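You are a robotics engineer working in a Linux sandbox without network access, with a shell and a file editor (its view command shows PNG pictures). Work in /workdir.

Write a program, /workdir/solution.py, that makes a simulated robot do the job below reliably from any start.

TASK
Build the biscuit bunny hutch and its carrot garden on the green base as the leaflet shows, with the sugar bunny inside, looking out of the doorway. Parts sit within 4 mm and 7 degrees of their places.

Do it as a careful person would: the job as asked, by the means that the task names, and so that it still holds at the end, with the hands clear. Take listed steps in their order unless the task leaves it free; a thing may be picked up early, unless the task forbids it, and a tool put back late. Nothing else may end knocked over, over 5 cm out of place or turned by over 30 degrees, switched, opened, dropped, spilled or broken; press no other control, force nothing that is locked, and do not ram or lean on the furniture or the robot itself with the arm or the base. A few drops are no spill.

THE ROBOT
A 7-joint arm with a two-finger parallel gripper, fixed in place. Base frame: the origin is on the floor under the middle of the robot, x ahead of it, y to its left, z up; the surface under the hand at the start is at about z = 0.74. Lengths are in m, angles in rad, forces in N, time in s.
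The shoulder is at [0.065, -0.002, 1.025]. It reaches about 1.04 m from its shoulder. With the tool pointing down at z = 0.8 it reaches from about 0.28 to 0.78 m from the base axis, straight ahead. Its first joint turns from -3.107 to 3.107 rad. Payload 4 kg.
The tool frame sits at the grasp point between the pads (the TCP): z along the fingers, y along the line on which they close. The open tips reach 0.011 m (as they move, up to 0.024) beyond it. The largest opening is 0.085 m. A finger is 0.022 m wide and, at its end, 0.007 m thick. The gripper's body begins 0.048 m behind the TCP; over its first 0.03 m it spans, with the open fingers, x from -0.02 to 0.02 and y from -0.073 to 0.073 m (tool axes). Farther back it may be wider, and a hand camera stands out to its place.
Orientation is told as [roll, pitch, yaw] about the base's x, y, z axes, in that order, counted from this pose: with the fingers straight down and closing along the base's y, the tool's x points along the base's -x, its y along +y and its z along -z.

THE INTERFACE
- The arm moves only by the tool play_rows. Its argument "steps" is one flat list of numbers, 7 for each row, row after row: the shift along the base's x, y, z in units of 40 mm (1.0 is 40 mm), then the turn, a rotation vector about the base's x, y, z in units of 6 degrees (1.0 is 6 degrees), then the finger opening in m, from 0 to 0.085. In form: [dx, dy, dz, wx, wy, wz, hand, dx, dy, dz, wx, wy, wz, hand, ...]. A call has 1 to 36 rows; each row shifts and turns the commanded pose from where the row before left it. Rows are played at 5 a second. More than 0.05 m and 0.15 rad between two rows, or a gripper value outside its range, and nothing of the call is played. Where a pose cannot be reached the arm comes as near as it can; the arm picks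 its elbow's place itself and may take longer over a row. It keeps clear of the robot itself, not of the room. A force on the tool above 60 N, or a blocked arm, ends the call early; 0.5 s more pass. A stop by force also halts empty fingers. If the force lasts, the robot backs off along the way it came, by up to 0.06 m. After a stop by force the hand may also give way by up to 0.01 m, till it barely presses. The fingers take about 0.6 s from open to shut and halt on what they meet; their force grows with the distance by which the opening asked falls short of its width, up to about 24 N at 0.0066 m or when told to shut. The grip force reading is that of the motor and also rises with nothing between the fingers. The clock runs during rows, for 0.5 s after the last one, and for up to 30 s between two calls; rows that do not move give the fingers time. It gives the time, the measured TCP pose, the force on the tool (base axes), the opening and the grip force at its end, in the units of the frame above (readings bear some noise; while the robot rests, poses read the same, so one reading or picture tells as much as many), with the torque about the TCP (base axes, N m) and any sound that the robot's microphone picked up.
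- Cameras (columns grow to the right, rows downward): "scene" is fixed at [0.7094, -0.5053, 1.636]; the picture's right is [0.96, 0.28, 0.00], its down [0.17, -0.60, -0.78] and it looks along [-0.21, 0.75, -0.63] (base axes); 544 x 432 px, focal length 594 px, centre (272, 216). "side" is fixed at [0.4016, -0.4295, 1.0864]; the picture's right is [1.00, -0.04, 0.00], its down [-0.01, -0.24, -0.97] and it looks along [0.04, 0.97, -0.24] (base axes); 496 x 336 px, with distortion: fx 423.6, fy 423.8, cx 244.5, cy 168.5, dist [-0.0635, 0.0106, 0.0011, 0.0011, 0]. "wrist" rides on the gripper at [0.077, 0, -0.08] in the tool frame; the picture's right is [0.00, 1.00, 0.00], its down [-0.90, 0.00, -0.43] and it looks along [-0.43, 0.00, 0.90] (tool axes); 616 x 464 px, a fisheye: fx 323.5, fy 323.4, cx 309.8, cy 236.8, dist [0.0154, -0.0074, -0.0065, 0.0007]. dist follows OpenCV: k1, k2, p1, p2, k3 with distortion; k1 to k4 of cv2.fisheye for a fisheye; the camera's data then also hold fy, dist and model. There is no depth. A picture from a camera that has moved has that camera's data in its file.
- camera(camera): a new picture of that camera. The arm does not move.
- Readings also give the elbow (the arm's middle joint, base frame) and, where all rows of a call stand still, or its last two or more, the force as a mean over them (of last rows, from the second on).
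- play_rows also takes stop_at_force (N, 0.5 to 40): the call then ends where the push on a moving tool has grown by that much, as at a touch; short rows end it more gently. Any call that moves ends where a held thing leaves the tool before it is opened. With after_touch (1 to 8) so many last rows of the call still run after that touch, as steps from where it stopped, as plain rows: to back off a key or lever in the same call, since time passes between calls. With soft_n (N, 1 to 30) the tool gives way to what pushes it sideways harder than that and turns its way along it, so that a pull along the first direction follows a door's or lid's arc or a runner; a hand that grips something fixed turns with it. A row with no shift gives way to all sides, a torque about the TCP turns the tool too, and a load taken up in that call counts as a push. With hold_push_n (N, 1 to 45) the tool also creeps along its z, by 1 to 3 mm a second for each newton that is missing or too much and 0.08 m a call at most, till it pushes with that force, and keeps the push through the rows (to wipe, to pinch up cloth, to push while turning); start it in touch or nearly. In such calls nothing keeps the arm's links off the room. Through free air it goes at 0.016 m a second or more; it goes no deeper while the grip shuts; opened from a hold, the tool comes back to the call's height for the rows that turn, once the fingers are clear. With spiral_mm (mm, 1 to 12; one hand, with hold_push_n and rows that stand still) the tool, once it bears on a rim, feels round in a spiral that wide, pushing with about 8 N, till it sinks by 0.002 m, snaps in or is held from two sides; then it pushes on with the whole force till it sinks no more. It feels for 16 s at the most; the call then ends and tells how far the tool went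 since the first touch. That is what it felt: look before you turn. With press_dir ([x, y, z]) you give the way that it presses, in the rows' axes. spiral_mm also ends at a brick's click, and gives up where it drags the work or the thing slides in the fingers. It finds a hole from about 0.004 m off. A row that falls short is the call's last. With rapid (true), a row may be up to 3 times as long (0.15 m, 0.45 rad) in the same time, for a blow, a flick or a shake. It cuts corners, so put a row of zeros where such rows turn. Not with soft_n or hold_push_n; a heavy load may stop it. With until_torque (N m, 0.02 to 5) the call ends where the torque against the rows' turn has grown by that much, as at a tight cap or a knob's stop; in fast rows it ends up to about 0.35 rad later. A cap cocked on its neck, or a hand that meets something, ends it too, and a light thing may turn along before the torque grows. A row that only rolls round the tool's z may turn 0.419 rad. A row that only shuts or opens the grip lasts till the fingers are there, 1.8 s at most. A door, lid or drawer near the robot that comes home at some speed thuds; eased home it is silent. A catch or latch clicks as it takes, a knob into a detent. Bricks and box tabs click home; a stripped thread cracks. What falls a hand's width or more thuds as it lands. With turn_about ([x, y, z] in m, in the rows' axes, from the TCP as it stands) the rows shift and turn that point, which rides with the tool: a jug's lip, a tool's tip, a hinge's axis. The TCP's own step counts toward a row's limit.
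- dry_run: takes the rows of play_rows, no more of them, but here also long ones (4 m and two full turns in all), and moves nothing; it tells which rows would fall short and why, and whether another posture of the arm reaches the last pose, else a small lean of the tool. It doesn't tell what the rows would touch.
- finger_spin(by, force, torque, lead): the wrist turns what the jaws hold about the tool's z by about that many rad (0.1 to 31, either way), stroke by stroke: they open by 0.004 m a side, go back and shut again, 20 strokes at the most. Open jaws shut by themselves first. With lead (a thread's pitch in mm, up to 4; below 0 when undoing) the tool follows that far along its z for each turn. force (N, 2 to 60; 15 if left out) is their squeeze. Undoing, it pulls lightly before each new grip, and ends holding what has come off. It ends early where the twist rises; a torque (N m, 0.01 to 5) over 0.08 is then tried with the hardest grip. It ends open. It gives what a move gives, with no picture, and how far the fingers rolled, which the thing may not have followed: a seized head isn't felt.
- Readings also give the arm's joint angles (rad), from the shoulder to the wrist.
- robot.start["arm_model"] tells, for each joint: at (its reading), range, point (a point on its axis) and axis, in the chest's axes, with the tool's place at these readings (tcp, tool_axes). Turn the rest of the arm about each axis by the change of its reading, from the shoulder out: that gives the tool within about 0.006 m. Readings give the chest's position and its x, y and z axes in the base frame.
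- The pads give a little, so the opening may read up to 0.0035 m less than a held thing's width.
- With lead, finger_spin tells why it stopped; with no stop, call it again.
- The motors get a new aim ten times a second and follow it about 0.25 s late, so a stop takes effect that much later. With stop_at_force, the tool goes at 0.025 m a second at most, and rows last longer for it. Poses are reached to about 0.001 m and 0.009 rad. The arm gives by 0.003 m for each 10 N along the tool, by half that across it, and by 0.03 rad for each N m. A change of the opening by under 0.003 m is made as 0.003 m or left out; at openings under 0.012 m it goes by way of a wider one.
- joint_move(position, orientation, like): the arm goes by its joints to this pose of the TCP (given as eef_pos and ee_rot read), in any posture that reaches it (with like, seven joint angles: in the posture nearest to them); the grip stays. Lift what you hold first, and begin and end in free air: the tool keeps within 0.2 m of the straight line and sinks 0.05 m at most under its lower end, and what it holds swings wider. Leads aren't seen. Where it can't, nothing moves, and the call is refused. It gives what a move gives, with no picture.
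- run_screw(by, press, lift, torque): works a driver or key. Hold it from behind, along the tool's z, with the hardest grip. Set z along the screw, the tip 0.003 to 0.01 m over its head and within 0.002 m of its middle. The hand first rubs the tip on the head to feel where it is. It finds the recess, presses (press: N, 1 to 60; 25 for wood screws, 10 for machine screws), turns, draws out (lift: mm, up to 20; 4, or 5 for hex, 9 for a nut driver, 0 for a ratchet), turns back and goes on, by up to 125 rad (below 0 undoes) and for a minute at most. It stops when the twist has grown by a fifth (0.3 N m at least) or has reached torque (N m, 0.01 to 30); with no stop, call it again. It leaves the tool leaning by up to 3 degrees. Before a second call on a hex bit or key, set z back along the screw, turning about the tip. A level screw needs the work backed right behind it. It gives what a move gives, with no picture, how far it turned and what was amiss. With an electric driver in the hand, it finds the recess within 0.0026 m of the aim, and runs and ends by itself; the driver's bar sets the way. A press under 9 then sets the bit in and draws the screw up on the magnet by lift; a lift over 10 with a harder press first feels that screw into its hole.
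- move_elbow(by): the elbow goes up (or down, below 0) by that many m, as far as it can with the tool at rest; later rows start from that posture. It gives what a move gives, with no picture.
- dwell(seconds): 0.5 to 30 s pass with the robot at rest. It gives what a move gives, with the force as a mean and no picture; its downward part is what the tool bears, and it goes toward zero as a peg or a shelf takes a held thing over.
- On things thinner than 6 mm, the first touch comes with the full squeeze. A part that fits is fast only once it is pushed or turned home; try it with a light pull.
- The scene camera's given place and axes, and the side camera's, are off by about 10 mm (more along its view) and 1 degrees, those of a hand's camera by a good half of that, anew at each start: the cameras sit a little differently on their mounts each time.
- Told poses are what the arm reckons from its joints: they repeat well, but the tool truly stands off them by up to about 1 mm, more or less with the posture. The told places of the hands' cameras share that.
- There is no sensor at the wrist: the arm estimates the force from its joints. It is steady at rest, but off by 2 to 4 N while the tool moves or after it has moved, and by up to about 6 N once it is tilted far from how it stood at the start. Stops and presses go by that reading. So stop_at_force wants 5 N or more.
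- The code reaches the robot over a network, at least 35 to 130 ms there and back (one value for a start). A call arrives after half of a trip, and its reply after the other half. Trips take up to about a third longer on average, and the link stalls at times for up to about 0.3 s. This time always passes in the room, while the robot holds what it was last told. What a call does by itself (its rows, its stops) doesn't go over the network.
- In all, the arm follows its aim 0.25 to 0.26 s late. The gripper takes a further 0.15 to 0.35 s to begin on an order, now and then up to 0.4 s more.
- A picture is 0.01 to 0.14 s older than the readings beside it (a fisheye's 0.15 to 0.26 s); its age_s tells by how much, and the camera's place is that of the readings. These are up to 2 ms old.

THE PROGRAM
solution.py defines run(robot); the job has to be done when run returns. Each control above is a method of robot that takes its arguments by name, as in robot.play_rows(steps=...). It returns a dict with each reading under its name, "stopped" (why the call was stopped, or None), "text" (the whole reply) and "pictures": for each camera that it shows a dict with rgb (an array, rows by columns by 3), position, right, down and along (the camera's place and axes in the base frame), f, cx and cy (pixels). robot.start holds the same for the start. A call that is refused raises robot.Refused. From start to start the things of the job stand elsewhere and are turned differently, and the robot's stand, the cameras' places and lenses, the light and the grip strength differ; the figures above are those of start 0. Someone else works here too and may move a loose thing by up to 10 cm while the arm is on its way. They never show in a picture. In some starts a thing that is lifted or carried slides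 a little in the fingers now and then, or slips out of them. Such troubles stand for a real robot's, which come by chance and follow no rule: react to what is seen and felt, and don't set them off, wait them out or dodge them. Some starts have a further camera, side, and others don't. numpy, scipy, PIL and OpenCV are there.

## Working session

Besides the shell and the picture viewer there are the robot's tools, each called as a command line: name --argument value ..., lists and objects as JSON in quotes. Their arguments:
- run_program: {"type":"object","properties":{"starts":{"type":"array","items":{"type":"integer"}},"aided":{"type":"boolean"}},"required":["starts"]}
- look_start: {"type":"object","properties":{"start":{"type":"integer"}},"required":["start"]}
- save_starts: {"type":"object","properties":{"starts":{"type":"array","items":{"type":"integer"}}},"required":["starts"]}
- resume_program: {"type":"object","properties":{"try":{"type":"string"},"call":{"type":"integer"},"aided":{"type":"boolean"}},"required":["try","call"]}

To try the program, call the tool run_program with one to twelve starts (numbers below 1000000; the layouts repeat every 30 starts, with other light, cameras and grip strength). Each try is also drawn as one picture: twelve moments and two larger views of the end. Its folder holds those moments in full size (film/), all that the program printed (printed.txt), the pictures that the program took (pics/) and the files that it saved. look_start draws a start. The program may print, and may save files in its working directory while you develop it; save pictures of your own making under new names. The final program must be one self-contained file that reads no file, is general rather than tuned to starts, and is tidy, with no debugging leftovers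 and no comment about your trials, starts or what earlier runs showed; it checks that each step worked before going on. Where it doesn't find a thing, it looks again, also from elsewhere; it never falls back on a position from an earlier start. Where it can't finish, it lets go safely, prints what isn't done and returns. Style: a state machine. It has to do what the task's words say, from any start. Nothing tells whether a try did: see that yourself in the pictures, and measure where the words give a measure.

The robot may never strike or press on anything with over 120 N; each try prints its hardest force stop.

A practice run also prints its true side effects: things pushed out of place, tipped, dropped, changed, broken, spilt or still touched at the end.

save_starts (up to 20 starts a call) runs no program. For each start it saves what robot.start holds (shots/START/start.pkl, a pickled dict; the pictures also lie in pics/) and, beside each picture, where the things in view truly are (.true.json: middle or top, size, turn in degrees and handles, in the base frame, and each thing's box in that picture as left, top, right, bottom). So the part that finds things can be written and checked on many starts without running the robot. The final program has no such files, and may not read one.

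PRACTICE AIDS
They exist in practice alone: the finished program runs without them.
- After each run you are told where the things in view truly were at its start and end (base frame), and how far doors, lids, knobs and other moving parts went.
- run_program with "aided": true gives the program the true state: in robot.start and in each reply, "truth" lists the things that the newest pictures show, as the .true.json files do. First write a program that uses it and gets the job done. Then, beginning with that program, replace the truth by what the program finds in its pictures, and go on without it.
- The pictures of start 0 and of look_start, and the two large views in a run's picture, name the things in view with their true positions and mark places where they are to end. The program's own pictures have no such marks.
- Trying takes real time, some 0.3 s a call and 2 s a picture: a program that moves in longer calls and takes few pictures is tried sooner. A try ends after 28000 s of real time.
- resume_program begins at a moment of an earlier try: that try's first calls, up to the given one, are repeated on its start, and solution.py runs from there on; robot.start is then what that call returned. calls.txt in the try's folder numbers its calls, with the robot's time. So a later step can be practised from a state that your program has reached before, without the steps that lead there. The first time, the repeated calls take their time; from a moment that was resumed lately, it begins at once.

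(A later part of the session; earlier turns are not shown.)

```bash
cd /workdir && cat src/a_*.py src/b_*.py src/c_*.py
```

```text
"""Builds the biscuit bunny hutch and its carrot garden.

The parts are known by their shapes. The wrist camera finds them by fitting those shapes to the
edges in its pictures: on the table, in the fingers and in their places. A small planner picks
grasps and ways that keep the hand clear of everything else, and a state machine takes the
leaflet's steps in order, checking each one before it goes on.
"""
import itertools
from functools import cached_property, lru_cache

import cv2
import numpy as np
from scipy import ndimage
from scipy.spatial import ConvexHull
from scipy.spatial.transform import Rotation

MM = 0.001
DEG = np.pi / 180
MM_DEG = np.array([MM, MM, MM, DEG, DEG, DEG])
UP = np.array([0.0, 0.0, 1.0])


# ---------------------------------------------------------------------------------------------
# Poses: 4 x 4 matrices
# ---------------------------------------------------------------------------------------------

def unit(v):
    v = np.asarray(v, float)
    return v / np.maximum(np.linalg.norm(v, axis=-1, keepdims=True), 1e-12)


def length(v):
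    return float(np.linalg.norm(v))


def wrap(angle):
    return (angle + np.pi) % (2 * np.pi) - np.pi


def pose(rotation=np.eye(3), position=(0.0, 0.0, 0.0)):
    T = np.eye(4)
    T[:3, :3], T[:3, 3] = rotation, position
    return T


def shift(x=0.0, y=0.0, z=0.0):
    return pose(position=(x, y, z))


def turn(x=0.0, y=0.0, z=0.0):
    """The pose that turns by this rotation vector."""
    return pose(cv2.Rodrigues(np.array([x, y, z], float))[0])


def inverse(T):
    return pose(T[:3, :3].T, -T[:3, :3].T @ T[:3, 3])


def carry(T, points):
    return np.asarray(points, float) @ T[:3, :3].T + T[:3, 3]


def rotation_vector(R):
    return Rotation.from_matrix(R[:3, :3]).as_rotvec()


def nudged(T, step):
    """T shifted by step[:3] and turned about its own origin by step[3:], both in its own axes."""
    return T @ shift(*step[:3]) @ turn(*step[3:])


def offset(A, B):
    """The step for which nudged(A, step) is B."""
    D = inverse(A) @ B
    return np.r_[D[:3, 3], rotation_vector(D)]


def turned_about(T, point, vector):
    """T turned by a rotation vector about a point, both in the outer frame."""
    return shift(*point) @ turn(*vector) @ shift(*-np.asarray(point)) @ T


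def upright_on(axis):
    """A rotation whose z is the given axis."""
    side = np.cross(UP, axis)
    return turn(*unit(side if length(side) > 1e-9 else (1, 0, 0)) * np.arctan2(length(side), axis[2]))


def heading(T):
    return float(np.arctan2(T[1, 0], T[0, 0]))


def tilt(T):
    return float(np.arccos(np.clip(T[2, 2], -1, 1)))


# ---------------------------------------------------------------------------------------------
# Shapes: unions of convex solids, with sampled edges
# ---------------------------------------------------------------------------------------------

class Solid:
    """The convex hull of some points, given in mm, and its colour."""

    def __init__(self, points, colour):
        self.hull = ConvexHull(np.asarray(points, float) * MM)
        self.points = self.hull.points[self.hull.vertices]
        self.colour = colour
        planes = self.hull.equations
        planes = planes[np.unique(planes.round(5), axis=0, return_index=True)[1]]
        self.normals, self.levels = planes[:, :3], planes[:, 3]
        self.middle = (self.points.min(0) + self.points.max(0)) / 2
        self.radius = np.linalg.norm(self.points - self.middle, axis=1).max()

    def distance(self, points):
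        """Signed distance to the surface; short of the true one off edges and corners."""
        return (points @ self.normals.T + self.levels).max(-1)

    def entry(self, eye, rays):
        """How far each unit ray runs from the eye till it enters the solid; inf if it misses."""
        found = np.full(len(rays), np.inf)
        to = self.middle - eye
        near = np.flatnonzero(to @ to - (rays @ to) ** 2 < self.radius ** 2)
        if len(near):
            slope = rays[near] @ self.normals.T
            t = -(self.normals @ eye + self.levels) / np.where(np.abs(slope) < 1e-9, 1e-9, slope)
            enter = np.where(slope <= -1e-9, t, -np.inf).max(1)
            leave = np.where(slope > -1e-9, t, np.inf).min(1)
            found[near] = np.where((enter < leave) & (enter > 0), enter, np.inf)
        return found

    def edge_samples(self, spacing):
        """Rows of point, piece of edge, and the normals of the two faces that meet there."""
        hull, rows = self.hull, []
        for face, neighbours in enumerate(hull.neighbors):
            for k, other in enumerate(neighbours):
                normals = hull.equations[[face, other], :3]
                if other > face and normals[0] @ normals[1] < 0.99999:
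                    a, b = hull.points[np.delete(hull.simplices[face], k)]
                    n = max(1, round(length(b - a) / spacing))
                    rows += [[a + (b - a) * (i + 0.5) / n, (b - a) / n, *normals] for i in range(n)]
        return np.array(rows)


class Marks:
    """Closed outlines on a level face, between a colour outside them and another within."""

    def __init__(self, outlines, level, outside, within, spacing):
        rows = []
        for outline in outlines:
            corners = np.c_[np.asarray(outline, float), np.full(len(outline), level)] * MM
            for a, b in zip(corners, np.roll(corners, -1, 0)):
                n = max(1, round(length(b - a) / spacing))
                rows += [[a + (b - a) * (i + 0.5) / n, (b - a) / n] for i in range(n)]
        self.points, self.pieces = np.array(rows).transpose(1, 0, 2)
        self.outside, self.within = outside, within


class Shape:
    """A rigid thing made of convex solids; a flat one is ground that other things rest on."""

    def __init__(self, solids, marks=None, spacing=2 * MM, creases=True, flat=False):
        self.solids, self.marks, self.creases, self.spacing, self.flat = solids, marks, creases, spacing, flat
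        self.corners = np.vstack([s.points for s in solids])
        self.low, self.high = self.corners.min(0), self.corners.max(0)
        self.middle = (self.low + self.high) / 2
        self.radius = np.linalg.norm(self.corners - self.middle, axis=1).max()
        self.colours = np.array([s.colour for s in solids], "U8")
        self.planes = np.vstack([np.c_[s.normals, s.levels] for s in solids])
        self.first_planes = np.cumsum([0] + [len(s.levels) for s in solids[:-1]])

    @cached_property
    def edges(self):
        """Samples of the edges that lie on the outside, and the solid that each belongs to."""
        rows, owners = [], []
        for i, solid in enumerate(self.solids):
            samples = solid.edge_samples(self.spacing)
            for other in self.solids:
                if other is not solid:
                    samples = samples[other.distance(samples[:, 0]) > 0.05 * MM]
            rows.append(samples)
            owners.append(np.full(len(samples), i))
        return (*np.vstack(rows).transpose(1, 0, 2), np.concatenate(owners))

    @cached_property
    def frame(self):
        """Points along all edges: two shapes touch only if those of one enter the other."""
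        return np.vstack([self.corners] + [s.edge_samples(self.spacing)[:, 0] for s in self.solids])

    def entry(self, eye, rays):
        """For each ray, how far it runs to the shape and which solid it meets."""
        runs = np.array([s.entry(eye, rays) for s in self.solids])
        return runs.min(0), runs.argmin(0)

    def distance(self, points):
        beyond = self.planes[:, :3] @ points.T + self.planes[:, 3:]
        return np.maximum.reduceat(beyond, self.first_planes).min(0)

    def gap_to(self, points, most):
        """The distance of the nearest of the points, if it is under a limit."""
        points = points[((points > self.low - most) & (points < self.high + most)).all(1)]
        return min(most, self.distance(points).min()) if len(points) else most


def clearance(bodies, obstacles, most=0.03):
    """The least gap between two groups of things, each thing a shape with its pose."""
    for a, A in bodies:
        middle = carry(A, a.middle)
        for b, B in obstacles:
            local = (middle - B[:3, 3]) @ B[:3, :3]
            if length(local - np.clip(local, b.low, b.high)) - a.radius < most:
                relative = inverse(B) @ A
                most = b.gap_to(carry(relative, a.frame), most)
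                most = a.gap_to(carry(inverse(relative), b.frame), most)
                if most < 0:
                    return most
    return most


def rectangle(x, y, width, depth):
    return [(x + i * width / 2, y + j * depth / 2) for i, j in ((-1, -1), (1, -1), (1, 1), (-1, 1))]


def circle(x, y, radius, sides=20):
    angles = (np.arange(sides) + 0.5) * 2 * np.pi / sides
    return np.c_[x + radius * np.cos(angles), y + radius * np.sin(angles)]


def rounded(width, depth, radius):
    return [(x + np.sign(x) * (width / 2 - radius), y + np.sign(y) * (depth / 2 - radius))
            for x, y in circle(0, 0, radius, 12)]


def box(xs, ys, zs):
    return list(itertools.product(xs, ys, zs))


def slab(outline, bottom, top):
    return [(x, y, z) for x, y in outline for z in (bottom, top)]


def panel(outline, thickness):
    return [(x, y, z) for x, z in outline for y in (-thickness / 2, thickness / 2)]


def lathe(profile, sides=20):
    return [(x, y, z) for radius, z in profile for x, y in circle(0, 0, radius, sides)]


def egg(middle, radii, rings=7, sides=14):
    angles = (np.arange(rings) + 0.5) * np.pi / rings
    return np.array(lathe(zip(np.sin(angles), np.cos(angles)), sides)) * 1.02 * radii + middle


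def mirrored(outline):
    """An outline and its mirror image."""
    return [outline, [(-x, z) for x, z in outline]]


# ---------------------------------------------------------------------------------------------
# The kit, what stands around it, and the hand (outlines in mm)
# ---------------------------------------------------------------------------------------------

TABLE = 0.74
SLOPE = 32 * DEG

# name: (log red/green, log blue/green), their spreads, the least brightness
COLOURS = {
    "green": ((-0.53, -0.69), (0.25, 0.3), 0.1),
    "biscuit": ((0.39, -0.62), (0.12, 0.24), 0.1),
    "orange": ((0.7, -1.15), (0.2, 0.45), 0.08),
    "yellow": ((0.09, -0.75), (0.1, 0.33), 0.15),
    "pink": ((0.37, 0.14), (0.2, 0.17), 0.15),
    "rose": ((0.48, 0.08), (0.3, 0.17), 0.15),
    "wafer": ((0.2, -0.45), (0.11, 0.2), 0.4),
    "cocoa": ((0.4, -0.5), (0.25, 0.35), 0.03),
    "lime": ((-0.3, -0.72), (0.2, 0.3), 0.06),
    "leaf": ((-0.45, -0.85), (0.45, 0.5), 0.04),
    "white": ((0.04, -0.06), (0.12, 0.18), 0.38),
    "wood": ((0.23, -0.35), (0.09, 0.15), 0.1),
}

SLOTS = ([rectangle(-60, y, 90.3, 8.4) for y in (-37, 37)] + [rectangle(x, 0, 8.4, 59.8) for x in (-99, -21)]
         + [rectangle(62, y, 74.4, 8.4) for y in (-50, 50)] + [rectangle(112, 0, 8.4, 74.4)]
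         + [circle(x, y, 7, 14) for x in (40, 80) for y in (-19, 19)])
BASE = Shape([Solid(slab(rounded(256, 132, 5), 0, 16), "green")],
             Marks(SLOTS, 16, "green", "hollow", 3 * MM), spacing=4 * MM, creases=False, flat=True)


def gable_shape(doorway):
    """A gable: the slopes end in hooks that hold the roof."""
    def eave(along, above):
        return along * np.cos(SLOPE) + above * np.sin(SLOPE), 95 - along * np.sin(SLOPE) + above * np.cos(SLOPE)

    right, left = mirrored([eave(56, 0), eave(56, -8)])
    outlines = [[(0, 95), *right, *left], *mirrored([eave(56, 6), eave(62, 6), (44, 45.5), eave(56, -14)])]
    if doorway:
        outlines += mirrored([(18.5, 0), (44, 0), (44, 62), (18.5, 62)])
        outlines += mirrored([(18.5, 40.5), (15.7, 50.3), (18.5, 62)])
        outlines += mirrored([(15.7, 50.3), (8.7, 56.8), (18.5, 62)])
        outlines += mirrored([(8.7, 56.8), (0, 59), (0, 62), (18.5, 62)])
    else:
        outlines.append(rectangle(0, 31, 88, 62))
    return Shape([Solid(panel(outline, 6), "biscuit") for outline in outlines])


def fence_shape():
    pickets = [[(x - 5.95, 31), (x - 5.95, 32.5), (x, 37.3), (x + 5.95, 32.5), (x + 5.95, 31)]
               for x in (np.arange(6) - 2.5) * 11.9]
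    return Shape([Solid(panel(outline, 6.4), "yellow") for outline in [rectangle(0, 16.25, 71.4, 32.5), *pickets]])


def roll_shape():
    cuts = np.r_[-45, np.repeat(np.arange(-36, 37, 12), 2) + np.tile([-1.5, 1.5], 7), 45]
    return Shape([Solid(slab(circle(0, 0, 6.5 + i % 2 / 10, 12), *cuts[i:i + 2]), ("wafer", "cocoa")[i % 2])
                  for i in range(15)], spacing=3 * MM)


def bunny_shape():
    """The bunny looks along its -y."""
    solids = [Solid(lathe([(12, 0), (13, 5.8), (13.3, 11.5), (11.6, 16.2), (9.6, 20.1), (6.3, 24)]), "white"),
              Solid(egg((0, -2.5, 29.6), (9.2, 9.2, 8.3)), "white"),
              Solid(egg((0, 12, 9.3), (3.2, 3.2, 3.2), 4, 8), "white"),
              Solid(egg((0, -11.9, 29), (1.5, 0.5, 1.2), 3, 6), "rose")]
    for x in (-4.3, 4.3):
        eye = carry(turn(-0.3, 0, x / 9), egg((0, 0, 0), (1.3, 0.3, 1.3), 3, 8)) + (x, -10.6, 32.1)
        solids += [Solid(egg((x, -0.3, 43), (3.6, 1.6, 8.4), 6, 8), "white"),
                   Solid(egg((x, -2.1, 43), (1.8, 0.3, 6), 5, 6), "rose"), Solid(eye, "dark")]
    return Shape(solids, creases=False)


WINDOW_GABLE, DOORWAY_GABLE = gable_shape(False), gable_shape(True)
WALL = Shape([Solid(panel(rectangle(0, 29.6, 57.5, 59.2), 6.2), "biscuit")])
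FENCE, ROLL, BUNNY = fence_shape(), roll_shape(), bunny_shape()
ROOF = Shape([Solid(slab(rectangle(0, 0, 53.2, 97.2), 0, 6), "biscuit"),
              Solid(slab(rectangle(0, 0, 50.4, 94.4), 5, 7), "pink"),
              Solid(lathe([(7.4, 6), (7.4, 19.2), (5.9, 21.9), (2.5, 23.3)], 16), "lime")], spacing=2.5 * MM)
CARROT = Shape([Solid(lathe([(4, 0), (6.1, 12), (7.4, 27), (6.9, 32.7), (3.7, 34.8)], 16), "orange"),
                Solid(lathe([(2, 33.8), (5.4, 46), (3.9, 47)], 8), "leaf")], creases=False)

LEAFLET = Shape([Solid([(x, y, z) for x in (-210, 210) for y, z in ((0, 0), (141, 265), (141, 0))], "white")],
                spacing=8 * MM, creases=False)
BOTTLE = Shape([Solid(lathe([(17, 0), (17, 62)], 12), "dark"), Solid(lathe([(17, 62), (17, 72), (4, 102)], 12), "white")],
               spacing=5 * MM, creases=False)

WIDE_OPEN = 0.085
WRIST = Shape([Solid(points, "dark") for points in (
    slab(circle(0, 0, 42, 10), -137, -90), box((-57, -30), (-19, 19), (-123, -79)),
    box((30, 98), (-26, 26), (-119, -82)), box((0, 81), (-46, 46), (-166, -136)),
    slab(circle(0, 0, 48, 10), -360, -137))], spacing=8 * MM)


def tip_reach(gap):
    """How far the finger tips stand beyond the TCP at this opening."""
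    return np.sqrt(57.5 ** 2 - (gap / MM / 2 - 5.5) ** 2) * MM - 33.3 * MM


@lru_cache(maxsize=None)
def _fingers(half):
    tip = tip_reach(2 * half * MM) / MM
    pieces = [box((-11, 11), (half, half + 7), (tip - 38, tip)),
              box((-7.5, 7.5), (half + 7, half + 13.5), (tip - 38, tip - 6)),
< truncated lines 362-374 >
...---------------------------------------------------------------------------------------

class View:
    """One picture with its camera, and the things that stand right before it: the hand and its load."""

    def __init__(self, picture, white=None, hand=()):
        axes = np.array([picture["right"], picture["down"], picture["along"]], float).T
        u, _, vt = np.linalg.svd(axes)
        self.told = pose(u @ vt, picture["position"])
        self.T = self.told
        self.focal = np.array([picture["f"], picture.get("fy", picture["f"])], float)
        self.centre = np.array([picture["cx"], picture["cy"]], float)
        self.fisheye = picture.get("model") == "fisheye"
        self.dist = np.array(picture.get("dist", np.zeros(5)), float)
        self.hand = list(hand)
        self.image = cv2.GaussianBlur(np.asarray(picture["rgb"], np.float32), (0, 0), 0.6)
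        self.size, self.white = np.array(self.image.shape[1::-1]), np.ones(3)
        self.balance(white_of(self.image) if white is None else white)

    def balance(self, white):
        """Takes out the colour cast that shows in white things, and evens the brightness."""
        image, self.white = self.image * (self.white / white).astype(np.float32), white
        self.image = image / np.float32(np.percentile(image[::4, ::4].mean(2), 92))

    @property
    def eye(self):
        return self.T[:3, 3]

    def project(self, points):
        X = (points - self.eye) @ self.T[:3, :3]
        k = self.dist
        if self.fisheye:
            r = np.maximum(np.hypot(X[..., 0], X[..., 1]), 1e-12)
            t = np.minimum(np.arctan2(r, X[..., 2]), 1.5)
            t2 = t * t
            scale = t * (1 + t2 * (k[0] + t2 * (k[1] + t2 * (k[2] + t2 * k[3])))) / r
        else:
            z = np.maximum(X[..., 2], 1e-3)
            r2 = np.minimum((X[..., 0] ** 2 + X[..., 1] ** 2) / z ** 2, 1.0)
            scale = (1 + r2 * (k[0] + r2 * (k[1] + r2 * k[4]))) / z
        return X[..., :2] * scale[..., None] * self.focal + self.centre

    def rays(self, pixels):
        q = (np.asarray(pixels, float) - self.centre) / self.focal
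        bent = np.maximum(np.linalg.norm(q, axis=-1), 1e-9)
        k, t = self.dist, bent
        for _ in range(5):
            t2 = t * t
            rest = k[2] + t2 * k[3] if self.fisheye else k[4]
            t = bent / (1 + t2 * (k[0] + t2 * (k[1] + t2 * rest)))
        angle = t if self.fisheye else np.arctan(t)
        local = np.concatenate([q * (np.sin(angle) / bent)[..., None], np.cos(angle)[..., None]], -1)
        return local @ self.T[:3, :3].T

    def holds(self, pixels, border=3):
        inside = ((pixels > border) & (pixels < self.size - 1 - border)).all(-1)
        if self.fisheye:
            inside &= np.linalg.norm((pixels - self.centre) / self.focal, axis=-1) < 1.02
        return inside

    def sample(self, pixels, image=None):
        """The picture's values at an array of pixels of any shape."""
        image = self.image if image is None else image
        flat = np.asarray(pixels, np.float32).reshape(-1, 2)
        padded = np.zeros((len(flat) // 1024 * 1024 + 1024, 2), np.float32)
        padded[:len(flat)] = flat
        values = cv2.remap(image, padded.reshape(-1, 1024, 2), None, cv2.INTER_LINEAR)
        return values.reshape(len(padded), -1)[:len(flat)].reshape(pixels.shape[:-1] + image.shape[2:])

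    @cached_property
    def unblocked(self):
        """An image that is 1 where the picture shows the room, and not the fingers or the lens's rim."""
        columns, rows = self.size // 4
        pixels = np.stack(np.meshgrid(np.arange(columns), np.arange(rows)), -1).reshape(-1, 2) * 4 + 1.5
        free = self.holds(pixels) & ~hidden(self.eye, self.eye + self.rays(pixels), self.hand)
        free = cv2.erode(free.reshape(rows, columns).astype(np.float32), np.ones((3, 3)))
        return cv2.resize(free, tuple(self.size), interpolation=cv2.INTER_NEAREST)

    def apart_from(self, things):
        """The same, with 0 also where these things show."""
        free = self.unblocked.copy()
        for shape, T in things:
            for solid in shape.solids:
                pixels = self.project(carry(T, solid.points))
                if self.holds(pixels).any():
                    cv2.fillConvexPoly(free, cv2.convexHull(pixels.round().astype(np.int32)), 0)
        return cv2.erode(free, np.ones((3, 3))) if things else free


def white_of(image):
    """The colour of white things in a picture, scaled to a mean of one."""
    pixels = image[::3, ::3].reshape(-1, 3)
    top = pixels.max(1)
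    pale = pixels[(top - pixels.min(1) < 0.4 * top) & (top < 250)]
    bright = pale[pale.sum(1) >= np.percentile(pale.sum(1), 85)]
    white = np.median(bright, 0)
    return white / white.mean()


def hue_of(rgb):
    """Two measures of colour that hardly depend on brightness: red and blue against green."""
    logs = np.log(np.maximum(rgb, 0) + 0.04)
    return logs[..., 0] - logs[..., 1], logs[..., 2] - logs[..., 1]


def likeness(rgb, colour):
    """0 to 1: how well pixels agree with a named colour."""
    brightness = rgb.mean(-1)
    if colour == "dark":
        return np.clip((0.6 - brightness) / 0.25, 0, 1)
    (red, blue), (red_spread, blue_spread), dimmest = COLOURS[colour]
    a, b = hue_of(rgb)
    off = ((a - red) / red_spread) ** 2 + ((b - blue) / blue_spread) ** 2
    return np.clip(2 * brightness / dimmest - 1, 0, 1) / (1 + off ** 2)


def hidden(eye, points, things, slack=1 * MM):
    """Which of the points lie behind one of the things, each a shape with its pose."""
    reach = np.linalg.norm(points - eye, axis=1)
    rays = (points - eye) / reach[:, None]
    covered = np.zeros(len(points), bool)
    for shape, T in things:
        to = carry(T, shape.middle) - eye
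        near = ~covered & (to @ to - (rays @ to) ** 2 < shape.radius ** 2)
        if near.any():
            runs = shape.entry(carry(inverse(T), eye), rays[near] @ T[:3, :3])[0]
            covered[near] = runs < reach[near] - slack
    return covered


class Outline:
    """The edges of a shape that a view should show: points, outward normals and colours."""

    def __init__(self, shape, T, view, others=()):
        eye = carry(inverse(T), view.eye)
        points, pieces, first, second, owners = shape.edges
        rays = unit(points - eye)
        a, b = (first * rays).sum(1), (second * rays).sum(1)
        rim = a * b < 0
        keep = rim | (shape.creases & (a < -0.05) & (b < -0.05) & ((first * second).sum(1) < 0.75))
        normals = np.where(rim[:, None], first * np.abs(b)[:, None] + second * np.abs(a)[:, None],
                           np.cross(pieces, rays))
        points, pieces, owners, rim, normals = (x[keep] for x in (points, pieces, owners, rim, unit(normals)))
        inner = shape.colours[owners]
        outer = np.where(rim, "any", inner)
        if len(shape.solids) > 1:
            depth = np.linalg.norm(points - eye, axis=1)
            aside = normals * depth[:, None] / view.focal[0] * 0.8
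            runs, met = shape.entry(eye, unit(np.vstack([points - aside, points + aside]) - eye))
            (runs_in, runs_out), (met_in, met_out) = runs.reshape(2, -1), met.reshape(2, -1)
            inner = shape.colours[met_in]
            outer = np.where(np.isfinite(runs_out), shape.colours[met_out], "any")
            own_in, own_out = (met_in == owners) & np.isfinite(runs_in), (met_out == owners) & np.isfinite(runs_out)
            keep = (own_in | (own_out & (np.abs(runs_in - depth) < 2 * MM))) & (own_out | (runs_out > depth - 2 * MM))
            keep &= (inner != outer) | (own_in & np.where(rim, runs_out > depth + 4 * MM, own_out))
            points, pieces, normals, inner, outer = (x[keep] for x in (points, pieces, normals, inner, outer))
        marks = shape.marks
        if marks is not None and eye[2] > marks.points[0, 2]:
            keep = ~hidden(eye, marks.points, [(shape, pose())])
            points = np.vstack([points, marks.points[keep]])
            pieces = np.vstack([pieces, marks.pieces[keep]])
            normals = np.vstack([normals, unit(np.cross(marks.pieces, marks.points - eye))[keep]])
            inner = np.r_[inner, np.full(keep.sum(), marks.outside)]
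            outer = np.r_[outer, np.full(keep.sum(), marks.within)]
        span = np.linalg.norm(np.cross(pieces, unit(points - eye)), axis=1)
        points, normals = carry(T, points), normals @ T[:3, :3].T
        pixel = np.linalg.norm(points - view.eye, axis=1) / view.focal[0]
        keep = view.holds(view.project(points))
        for side in (-2, 2):
            keep[keep] = ~hidden(view.eye, (points + side * normals * pixel[:, None])[keep],
                                 [*others, *view.hand], 2.5 * MM)
        self.points, self.normals, self.pixel = points[keep], normals[keep], pixel[keep]
        self.inner, self.outer = inner[keep], outer[keep]
        self.span = (span / pixel)[keep]
        self.view = view

    def evidence(self, reach):
        """Along each normal, pixel by pixel: how much it looks like this edge, and the contrast."""
        steps = np.arange(-reach - 2, reach + 3)
        across = self.points[:, None] + self.normals[:, None] * (self.pixel[:, None] * steps)[..., None]
        rgb = self.view.sample(self.view.project(across))
        contrast = np.linalg.norm(rgb[:, 2:] - rgb[:, :-2], axis=-1)
        before, after = rgb[:, :-4], rgb[:, 4:]
        score = contrast[:, 1:-1] / (rgb[:, 2:-2].mean(-1) + 0.15)
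        score = score ** 2 / (score ** 2 + 0.09 ** 2)
        for inner, outer in set(zip(self.inner, self.outer)):
            rows = (self.inner == inner) & (self.outer == outer)
            agree = likeness(before[rows], inner)
            if outer == "hollow":
                light = before[rows].mean(-1)
                agree *= (light / np.maximum.accumulate(light + 1e-6, 1)) ** 3
                agree *= np.clip(4 * (1 - after[rows].mean(-1) / (light + 1e-6)), 0, 1)
            elif outer == "any":
                agree *= 1 - 0.6 * likeness(after[rows], inner)
            elif outer == inner:
                agree *= 0.7 * likeness(after[rows], inner)
            else:
                agree *= 0.3 + 0.7 * likeness(after[rows], outer)
            score[rows] *= agree
        peak = (contrast[:, 1:-1] >= contrast[:, :-2]) & (contrast[:, 1:-1] > contrast[:, 2:])
        return score * peak, contrast

    def measure(self, reach):
        """How many pixels outward the picture has each edge point, and how surely."""
        score, contrast = self.evidence(reach)
        steps = np.arange(-reach, reach + 1)
        best = (score * np.exp(-0.5 * (steps / (0.8 * reach)) ** 2)).argmax(1)
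        rows = np.arange(len(best))
        low, mid, high = (contrast[rows, best + i] for i in range(3))
        between = np.clip(0.5 * (high - low) / np.maximum(2 * mid - low - high, 1e-6), -0.5, 0.5)
        return steps[best] + between, score[rows, best]

    def slopes(self, T):
        """How each edge point moves outward, in pixels, as pose T is nudged."""
        normals = self.normals @ T[:3, :3]
        return np.c_[normals, np.cross(carry(inverse(T), self.points), normals)] / self.pixel[:, None]


def robust_step(slopes, misses, weights, stiffness, pull, scale):
    """The step that best explains the misses, against a prior; also how well it is pinned down."""
    step = np.zeros(slopes.shape[1])
    for width in scale * np.array([2.0, 1.4, 1.0, 1.0]):
        trust = weights / (1 + ((misses - slopes @ step) / width) ** 2) ** 2
        information = slopes.T @ (slopes * trust[:, None]) + stiffness
        step = np.linalg.solve(information, slopes.T @ (trust * misses) + stiffness @ pull)
    return step, information


def weight_of(outline, sure, reach):
    return sure * np.minimum(outline.span, 6) / 6 / max(1.0, reach / 3) ** 2


def agreement(shape, T, views, others=()):
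    """The share of the shape's outline that the views bear out, and that outline's length in px.

    A short outline counts for less, as it may agree by chance.
    """
    borne = total = 0.0
    for view in views:
        outline = Outline(shape, T, view, others)
        if len(outline.span):
            misses, sure = outline.measure(2)
            borne += (outline.span * sure * np.exp(-0.5 * (misses / 1.3) ** 2)).sum()
            total += outline.span.sum()
    return borne / (total + 25), total


def fit(shape, T, views, spread, others=(), reaches=(10, 6, 4, 3, 2), pivot=None):
    """The pose near T at which the shape's edges lie on those in the views.

    spread says how far it may be from T, along and about the axes of a pivot (its own if none).
    """
    prior = T
    lever = pose() if pivot is None else inverse(pivot) @ T
    lift = np.kron(np.eye(2), lever[:3, :3])
    lift[:3, 3:] = np.cross(lever[:3, 3], lever[:3, :3], axis=0)
    stiffness = lift.T @ np.diag(1 / np.asarray(spread, float) ** 2) @ lift
    for reach in reaches:
        rows = []
        for view in views:
            outline = Outline(shape, T, view, others)
            if len(outline.span):
                misses, sure = outline.measure(reach)
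                rows.append(np.c_[outline.slopes(T), misses, weight_of(outline, sure, reach)])
        if not rows:
            break
        rows = np.vstack(rows)
        step, _ = robust_step(rows[:, :6], rows[:, 6], rows[:, 7], stiffness, offset(T, prior),
                              max(1.0, reach / 2.5))
        T = nudged(T, step)
    return T


def calibrate(T, views, reaches=(16, 16, 10, 6, 4, 3, 2, 2)):
    """Finds, from views of the base, its pose and how the camera truly sits on its mount."""
    prior, mount = T, pose()
    spread = np.r_[0.05, 0.05, 1 * MM, 0.1 * DEG, 0.1 * DEG, 0.3, 8 * MM, 8 * MM, 20 * MM, [1 * DEG] * 3,
                   ([0.3 * MM] * 3 + [0.02 * DEG] * 3) * len(views)]
    wobble = [pose() for _ in views]
    for reach in reaches:
        rows = []
        for i, view in enumerate(views):
            view.T = view.told @ mount @ wobble[i]
            outline = Outline(BASE, T, view)
            if len(outline.span):
                misses, sure = outline.measure(reach)
                slopes = np.zeros((len(misses), len(spread)))
                slopes[:, :6] = outline.slopes(T)
                slopes[:, 6:12] = slopes[:, 12 + 6 * i:18 + 6 * i] = -outline.slopes(view.T)
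                rows.append(np.c_[slopes, misses, weight_of(outline, sure, reach)])
        rows = np.vstack(rows)
        pull = np.concatenate([offset(T, prior)] + [offset(W, pose()) for W in [mount, *wobble]])
        step, _ = robust_step(rows[:, :-2], rows[:, -2], rows[:, -1], np.diag(1 / spread ** 2), pull,
                              max(1.0, reach / 2.5))
        T, mount = nudged(T, step[:6]), nudged(mount, step[6:12])
        wobble = [nudged(W, step[12 + 6 * i:18 + 6 * i]) for i, W in enumerate(wobble)]
    for view, W in zip(views, wobble):
        view.T = view.told @ mount @ W
    return T, mount
```

```bash
cd /workdir && sed -n 95,113p src/b_models.py; cat src/d_*.py src/e_*.py
```

```text
def tip_reach(gap):
    """How far the finger tips stand beyond the TCP at this opening."""
    return np.sqrt(57.5 ** 2 - (gap / MM / 2 - 5.5) ** 2) * MM - 33.3 * MM


@lru_cache(maxsize=None)
def _fingers(half):
    tip = tip_reach(2 * half * MM) / MM
    pieces = [box((-11, 11), (half, half + 7), (tip - 38, tip)),
              box((-7.5, 7.5), (half + 7, half + 13.5), (tip - 38, tip - 6)),
              box((-15, 15), (half, half + 32), (tip - 52, tip - 36)) + box((-19, 19), (6, 66 + half / 5), (-85, -60))]
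    return Shape([Solid(np.multiply(piece, (1, side, 1)), "dark") for piece in pieces for side in (-1, 1)]
                 + [Solid(box((-20, 20), (-42, 42), (-100, -48)), "dark")], spacing=4 * MM)


def fingers(gap):
    """The gripper at this opening, in the tool's frame."""
    return _fingers(round(gap / MM * 2) / 4)


# ---------------------------------------------------------------------------------------------
# Finding the flat things: the base, the racks, the tray and the leaflets
# ---------------------------------------------------------------------------------------------

class Plan:
    """A level grid in some frame, on which pictures are laid out as seen from above."""

    def __init__(self, frame, low, high, pitch):
        self.frame, self.low, self.pitch = frame, np.array(low, float), pitch
        self.cells = np.stack(np.meshgrid(*(np.arange(a, b, pitch) for a, b in zip(low, high))), -1)

    def lay(self, view, height, ignored=()):
        """A view's colours at the cells, taken at this height, and 1 where it sees them past the things ignored."""
        pixels = view.project(carry(self.frame, np.dstack([self.cells, np.full(self.cells.shape[:2], height)])))
        return view.sample(pixels), view.sample(pixels, view.apart_from(ignored))

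    def chart(self, views, height, measure):
        """The mean, over the views that see each cell, of a measure of its colour; 0 if none does."""
        total, count = 0.0, 0.0
        for view in views:
            rgb, seen = self.lay(view, height)
            total, count = total + measure(rgb) * seen, count + seen
        return (total / np.maximum(count, 0.5)).astype(np.float32)

    def best_match(self, chart, pattern, yaws):
        """Where a pattern of weighted outlines suits the chart best: the score (to 1) and the pose."""
        size = int(max(np.linalg.norm(outline, axis=1).max() for outline, _ in pattern) * MM / self.pitch) + 2
        best = (-np.inf, None)
        for yaw in yaws:
            stencil = np.zeros((2 * size + 1, 2 * size + 1), np.float32)
            for outline, weight in pattern:
                corners = np.asarray(outline) @ turn(z=yaw)[:2, :2].T * MM / self.pitch + size
                cv2.fillPoly(stencil, [np.round(corners * 16).astype(np.int32)], weight, shift=4)
            scores = cv2.filter2D(chart, -1, stencil / np.abs(stencil).sum(), borderType=cv2.BORDER_CONSTANT)
            cell = np.unravel_index(scores.argmax(), scores.shape)
            if scores[cell] > best[0]:
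                best = (scores[cell], self.frame @ shift(*self.cells[cell]) @ turn(z=yaw))
        return best


BASE_PATTERN = ([(rectangle(0, 0, 296, 172), -1), (rectangle(0, 0, 256, 132), 1)]
                + [(outline, -2) for outline in SLOTS])


def spot_base(view, middle, half, pitch):
    """The pose within a square at which one view looks most like the base, and the score."""
    plan = Plan(shift(*middle[:2], TABLE), (-half, -half), (half, half), pitch)
    chart = plan.chart([view], 16 * MM, lambda rgb: 2 * likeness(rgb, "green") - 1)
    return plan.best_match(chart, BASE_PATTERN, np.arange(0, 360, 4) * DEG)


# ---------------------------------------------------------------------------------------------
# Finding things: cues that many views agree on, then the fit of a shape
# ---------------------------------------------------------------------------------------------

HUES = ("biscuit", "orange", "yellow", "pink", "leaf", "white", "wood")
CUES = HUES + ("rings", "sugar")
FINE, COARSE = 1.25 * MM, 4 * MM
LOOSE = (4, 4, 4, 12, 12, 12) * MM_DEG
SLOT_LEAN = 25 * DEG
CLEARLY = 1.4


def smooth(image, width):
    return cv2.GaussianBlur(image, (0, 0), width / FINE)


def ring_cue(rgb):
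    """Thin dark lines across pale wafer."""
    closed = cv2.morphologyEx(rgb, cv2.MORPH_CLOSE, np.ones((5, 5)))
    dip = 1 - rgb.mean(-1) / (closed.mean(-1) + 1e-3)
    return np.minimum(6 * smooth(np.clip(4 * dip - 0.6, 0, 1) * likeness(closed, "wafer"), 3.5 * MM), 1)


def sugar_cue(rgb):
    """White that is shaded on a small scale, as a figure is and a tray is not."""
    white = smooth(likeness(rgb, "white"), 1 * MM)
    inside = np.clip(2 * cv2.erode(white, np.ones((3, 3))) - 0.6, 0, 1)

    def mean(image, width):
        return smooth(image * inside, width) / (smooth(inside, width) + 1e-3)

    light = np.log(rgb.mean(-1) + 0.1)
    return np.minimum(12 * mean(np.abs(mean(light, 1.2 * MM) - mean(light, 6 * MM)), 3 * MM), 1) * white


class Volume:
    """A grid over the table that holds, for each cue, the share of the views that show it there."""

    def __init__(self, frame, low, high, views, ignored=()):
        level, margin = 15 * MM, 0.05
        self.plan = Plan(frame, low, high, COARSE)
        fine = Plan(frame, np.subtract(low, margin), np.add(high, margin), FINE)
        rows, columns = self.plan.cells.shape[:2]
        total = np.zeros((len(CUES) + 1, 30, rows, columns), np.float32)
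        for view in views:
            rgb, seen = fine.lay(view, level, ignored)
            cues = [smooth(likeness(rgb, hue), 1.5 * MM) for hue in HUES] + [ring_cue(rgb), sugar_cue(rgb), 1]
            images = [(cue * seen).astype(np.float32) for cue in cues]
            eye = carry(inverse(frame), view.eye)
            for layer in range(total.shape[1]):
                scale = (eye[2] - level) / max(eye[2] - layer * COARSE, 1e-3)
                warp = np.c_[np.eye(2) * COARSE * scale, eye[:2] + (self.plan.low - eye[:2]) * scale - fine.low] / FINE
                for sums, image in zip(total, images):
                    sums[layer] += cv2.warpAffine(image, warp, (columns, rows),
                                                  flags=cv2.INTER_LINEAR | cv2.WARP_INVERSE_MAP)
        self.cues = dict(zip(CUES, total[:-1] / np.maximum(total[-1] + 0.5, 2.5)))

    def scores(self, signs, T):
        """For each cell, how well a thing's signs are met when it has pose T from that cell."""
        product = 1.0
        for cue, points, allowance in signs:
            layers, pad = self.cues[cue], 60
            rows, columns = layers.shape[1:]
            total = np.zeros((rows + 2 * pad, columns + 2 * pad), np.float32)
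            for x, y, z in np.round(carry(T, points) / COARSE).astype(int):
                total[pad - y:pad - y + rows, pad - x:pad - x + columns] += layers[np.clip(z, 0, len(layers) - 1)]
            product = product * (total[pad:-pad, pad:-pad] / len(points) + allowance) / (1 + allowance)
        return product

    def score_at(self, signs, T):
        """How well a thing's signs are met when it has pose T."""
        local = inverse(self.plan.frame) @ T
        column, row = np.round((local[:2, 3] - self.plan.low) / COARSE).astype(int)
        scores = self.scores(signs, shift(*-local[:2, 3]) @ local)
        return scores[row, column] if 0 <= row < len(scores) and 0 <= column < scores.shape[1] else 0.0

    def candidates(self, kind, ways, known):
        """The poses, for each way to rest, at which the cues speak for a kind of thing; scored, the likeliest first."""
        cells = self.plan.cells
        ground = np.zeros(cells.shape[:2])
        for shape, T in known:
            if shape.flat:
                ground[lies_within(carry(self.plan.frame, np.dstack([cells, ground + MM])), [(shape, T)])] = shape.high[2]
        found = []
        for rests in ways:
            footprint = np.ptp(carry(rests[0], kind.shape.corners), axis=0)[:2].max()
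            poses, scores = [], []
            for level in np.unique(ground):
                borne = ndimage.maximum_filter(ground == level, int(footprint / 2 / COARSE))
                for T in (shift(z=level) @ rest for rest in rests):
                    if carry(T, kind.shape.corners)[:, 2].min() > -MM and (level == 0 or not kind.shape.flat):
                        poses.append(T)
                        scores.append(self.scores(kind.signs, T) * borne)
            if poses:
                best, which = np.max(scores, 0), np.argmax(scores, 0)
                for y, x in np.argwhere((best == ndimage.maximum_filter(best, 5)) & (best > kind.faintest)):
                    found.append((best[y, x], self.plan.frame @ shift(*cells[y, x]) @ poses[which[y, x]]))
        found.sort(key=lambda entry: -entry[0])
        return [(score, T) for score, T in found if not lies_within(carry(T, kind.shape.middle), known)]


def core(shape, colour, most=40):
    """Points spread through a shape's solids of one colour."""
    grid = np.stack(np.meshgrid(*(np.arange(np.ceil(a / MM), b / MM) * MM for a, b in zip(shape.low, shape.high))), -1)
    points = grid.reshape(-1, 3)
    depth = np.min([solid.distance(points) for solid in shape.solids if solid.colour == colour], 0)
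    points = points[depth < max(0.6 * depth.min(), -2.5 * MM)]
    chosen = [points[0]]
    gaps = np.inf
    while len(chosen) < most:
        gaps = np.minimum(gaps, np.linalg.norm(points - chosen[-1], axis=1))
        if gaps.max() < COARSE:
            break
        chosen.append(points[gaps.argmax()])
    return np.array(chosen)


def lean_of(T):
    """How far a panel leans about its bottom edge."""
    return float(np.arctan2(T[2, 1], T[2, 2]))


def leaned_in_slot(T, lean):
    """A panel's pose once it has rocked to this lean."""
    return T @ turned_about(pose(), (0, 0, 6 * MM), (lean - lean_of(T), 0, 0))


def resting(shape, lean, yaws, sunk=0, spin=0):
    """A shape's poses about a point of the ground: spun on its face, leaned, at these yaws, sunk by so many mm."""
    leaned = turn(x=lean * DEG) @ turn(y=spin * DEG) @ shift(z=-shape.middle[2])
    lift = -carry(leaned, shape.corners)[:, 2].min() - sunk * MM
    return [shift(z=lift) @ turn(z=yaw * DEG) @ leaned for yaw in yaws]


class Kind:
    """A kind of thing, how it is recognised and, if it is a part, how it is held.

    signs: cues, each with the points (mm) that should show it and how far it may be missing
    rests: the ways in which it usually rests, as resting() takes them; falls: those after a fall
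    play: how far (mm, degrees) the thing may be off such a rest, along and about its own axes
    faintest, least: the lowest score of its signs, and the lowest agreement of its outline
    twins: the turns after which it looks the same
    """

    def __init__(self, name, shape, count, signs, rests, play, faintest=0.2, least=0.2, falls=(), twins=(), grasps=()):
        self.name, self.shape, self.count, self.faintest, self.least = name, shape, count, faintest, least
        self.signs = [(cue, core(shape, cue) if points is None else np.multiply(points, MM), allowance)
                      for cue, points, allowance in signs]
        self.rests, self.falls = ([resting(shape, *way) for way in ways] for ways in (rests, falls))
        self.play = np.multiply(play, MM_DEG)
        self.twins, self.is_round = twins, len(twins) > 2
        self.grasps = sorted(grasps, key=lambda grasp: grasp.cost)

    def centre(self, T):
        return carry(T, self.shape.middle)

    def refine(self, T, views, others, play=None):
        """The best fitting pose near T, and the agreement of the views with it."""
        views = views_of(self.centre(T), views)
        if play is None:
            play = self.play if tilt(T) < 5 * DEG else np.maximum(self.play, LOOSE)
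        fitted = fit(self.shape, T, views, play, others, (8, 5, 3, 2))
        better = self.second_guess(T, fitted, views, others)
        if better is not fitted:
            fitted = fit(self.shape, better, views, play * np.repeat([0.5, 1], 3), others, (3, 3, 2, 2))
        return fitted, agreement(self.shape, fitted, views, others)[0]

    def second_guess(self, start, fitted, views, others):
        """A better start, for kinds whose outline can mislead a fit."""
        return fitted

    def variants(self, T):
        """The poses that a thing last known at T may well have taken by itself."""
        return [T]

    def telltale(self, T, views):
        """0 to 1: how clearly the views show what the outline alone doesn't tell."""
        return 0.0


class PanelKind(Kind):
    def variants(self, T):
        """A panel may lean to either side of its slot."""
        if tilt(T) > SLOT_LEAN:
            return [T]
        return [T] + [leaned_in_slot(T, lean * DEG) for lean in (0, -4, 4, -8, 8, -12, 12, -17, 17, -22, 22)]


class DoorwayKind(PanelKind):
    def telltale(self, T, views):
        """The pale rack shows through the doorway."""
        points = carry(T, [(x * MM, 0, z * MM) for x in (-12, -4, 4, 12) for z in range(20, 46, 5)])
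        view = max(views_of(points[0], views), key=lambda view: abs(unit(view.eye - points[0]) @ T[:3, 1])
                   / length(view.eye - points[0]), default=views[0])
        red, blue = hue_of(view.sample(view.project(points)))
        return np.mean(red - blue < 0.45)


class RollKind(Kind):
    def second_guess(self, start, fitted, views, others):
        """The rings repeat, so a fit may be off by one."""
        return max([fitted, fitted @ shift(z=-12 * MM), fitted @ shift(z=12 * MM)],
                   key=lambda T: agreement(self.shape, T, views, others))


class BunnyKind(Kind):
    def second_guess(self, start, fitted, views, others):
        """The outline is nearly round; the face tells the way that the bunny looks."""
        steps = np.arange(-4.5, 4.6, 1.5) * MM
        moves = np.array([shift(x, y) @ turn(z=yaw * DEG) for x in steps for y in steps for yaw in range(0, 360, 10)])
        poses = np.vstack([start @ moves, fitted @ moves])
        scores = face_evidence(poses, views)
        return poses[scores.argmax()] if scores.max() > 0.5 else fitted


def face_evidence(poses, views):
    """For each pose, how much the views show the bunny's pink ears and dark eyes where they should."""
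    def shown(view, points, normal):
        pixels = view.project(np.einsum("nij,kj->nki", poses[:, :3, :3], np.multiply(points, MM)) + poses[:, None, :3, 3])
        facing = (unit(view.eye - poses[:, :3, 3]) * (poses[:, :3, :3] @ unit(normal))).sum(1)
        return view.sample(pixels), np.clip(2 * facing - 0.2, 0, 1) * view.sample(pixels[:, 0], view.unblocked)

    total = np.zeros(len(poses))
    for view, x in itertools.product(views, (-4.3, 4.3)):
        rgb, weight = shown(view, [(x, -2.2, 39.5), (x, -2.2, 43), (x, -2.2, 46.5), (0, -12.2, 29)], (0, -1, 0.15))
        ear = likeness(rgb, "rose").mean(1)
        around = carry(turn(-0.3, 0, x / 9), [(0, 0, 0), (2.8, 0.4, 0), (-2.8, 0.4, 0), (0, 0.4, 2.8), (0, 0.4, -2.8)])
        rgb, sideways = shown(view, around + (x, -10.8, 32.1), (x / 9, -0.85, 0.3))
        light, fur = rgb.mean(-1), likeness(rgb[:, 1:], "white").mean(1)
        eye = np.clip(4 * (1 - light[:, 0] / (np.sort(light[:, 1:], 1)[:, 1] + 1e-3)), 0, 1)
        total += weight * (ear * fur - 0.15) + sideways * (eye * fur - 0.2) / 2
    return total


def views_of(point, views, most=7):
    """The nearest of the views that show a point."""
    views = [view for view in views if view.sample(view.project(point[None]), view.unblocked)[0] > 0.5]
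    return sorted(views, key=lambda view: length(view.eye - point))[:most]


def lies_within(points, things):
    """Whether points are in the box around one of the things."""
    margin = np.array([4, 4, 0]) * MM
    return np.any([(np.abs(carry(inverse(T), points) - shape.middle) < (shape.high - shape.low) / 2 + margin).all(-1)
                   for shape, T in things], 0)


def recognise(volume, kind, count, views, known, crowd=(), hints=()):
    """The poses of up to so many things of a kind, apart from the things known and well clear of a crowd.

    Hints are poses that are worth a try wherever the cues speak for them.
    """
    spots = []
    scores = [volume.score_at(kind.signs, T) for T in hints]
    fits = [(score, *kind.refine(T, views, known)) for score, T in zip(scores, hints) if score > kind.faintest]
    for score, T in volume.candidates(kind, kind.rests, known):
        tried = sum(length(kind.centre(T) - spot) < 30 * MM for spot in spots)
        if tried < len(kind.rests) + 1 and len(spots) < (count + 2) * (len(kind.rests) + 1):
            if clearance([(kind.shape, T)], crowd, 6 * MM) >= 6 * MM:
                spots.append(kind.centre(T))
                fits.append((score, *kind.refine(T, views, known)))
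    fits.sort(key=lambda entry: -entry[0] / 2 - entry[2] - kind.telltale(entry[1], views))
    recognise.log = [(round(a, 2), T, round(s, 2)) for s, T, a in fits]  #DEV
    found = []
    for _, T, share in fits:
        if share > kind.least and not lies_within(kind.centre(T), known + found):
            found.append((kind.shape, T))
    return [T for _, T in found[:count]]
```

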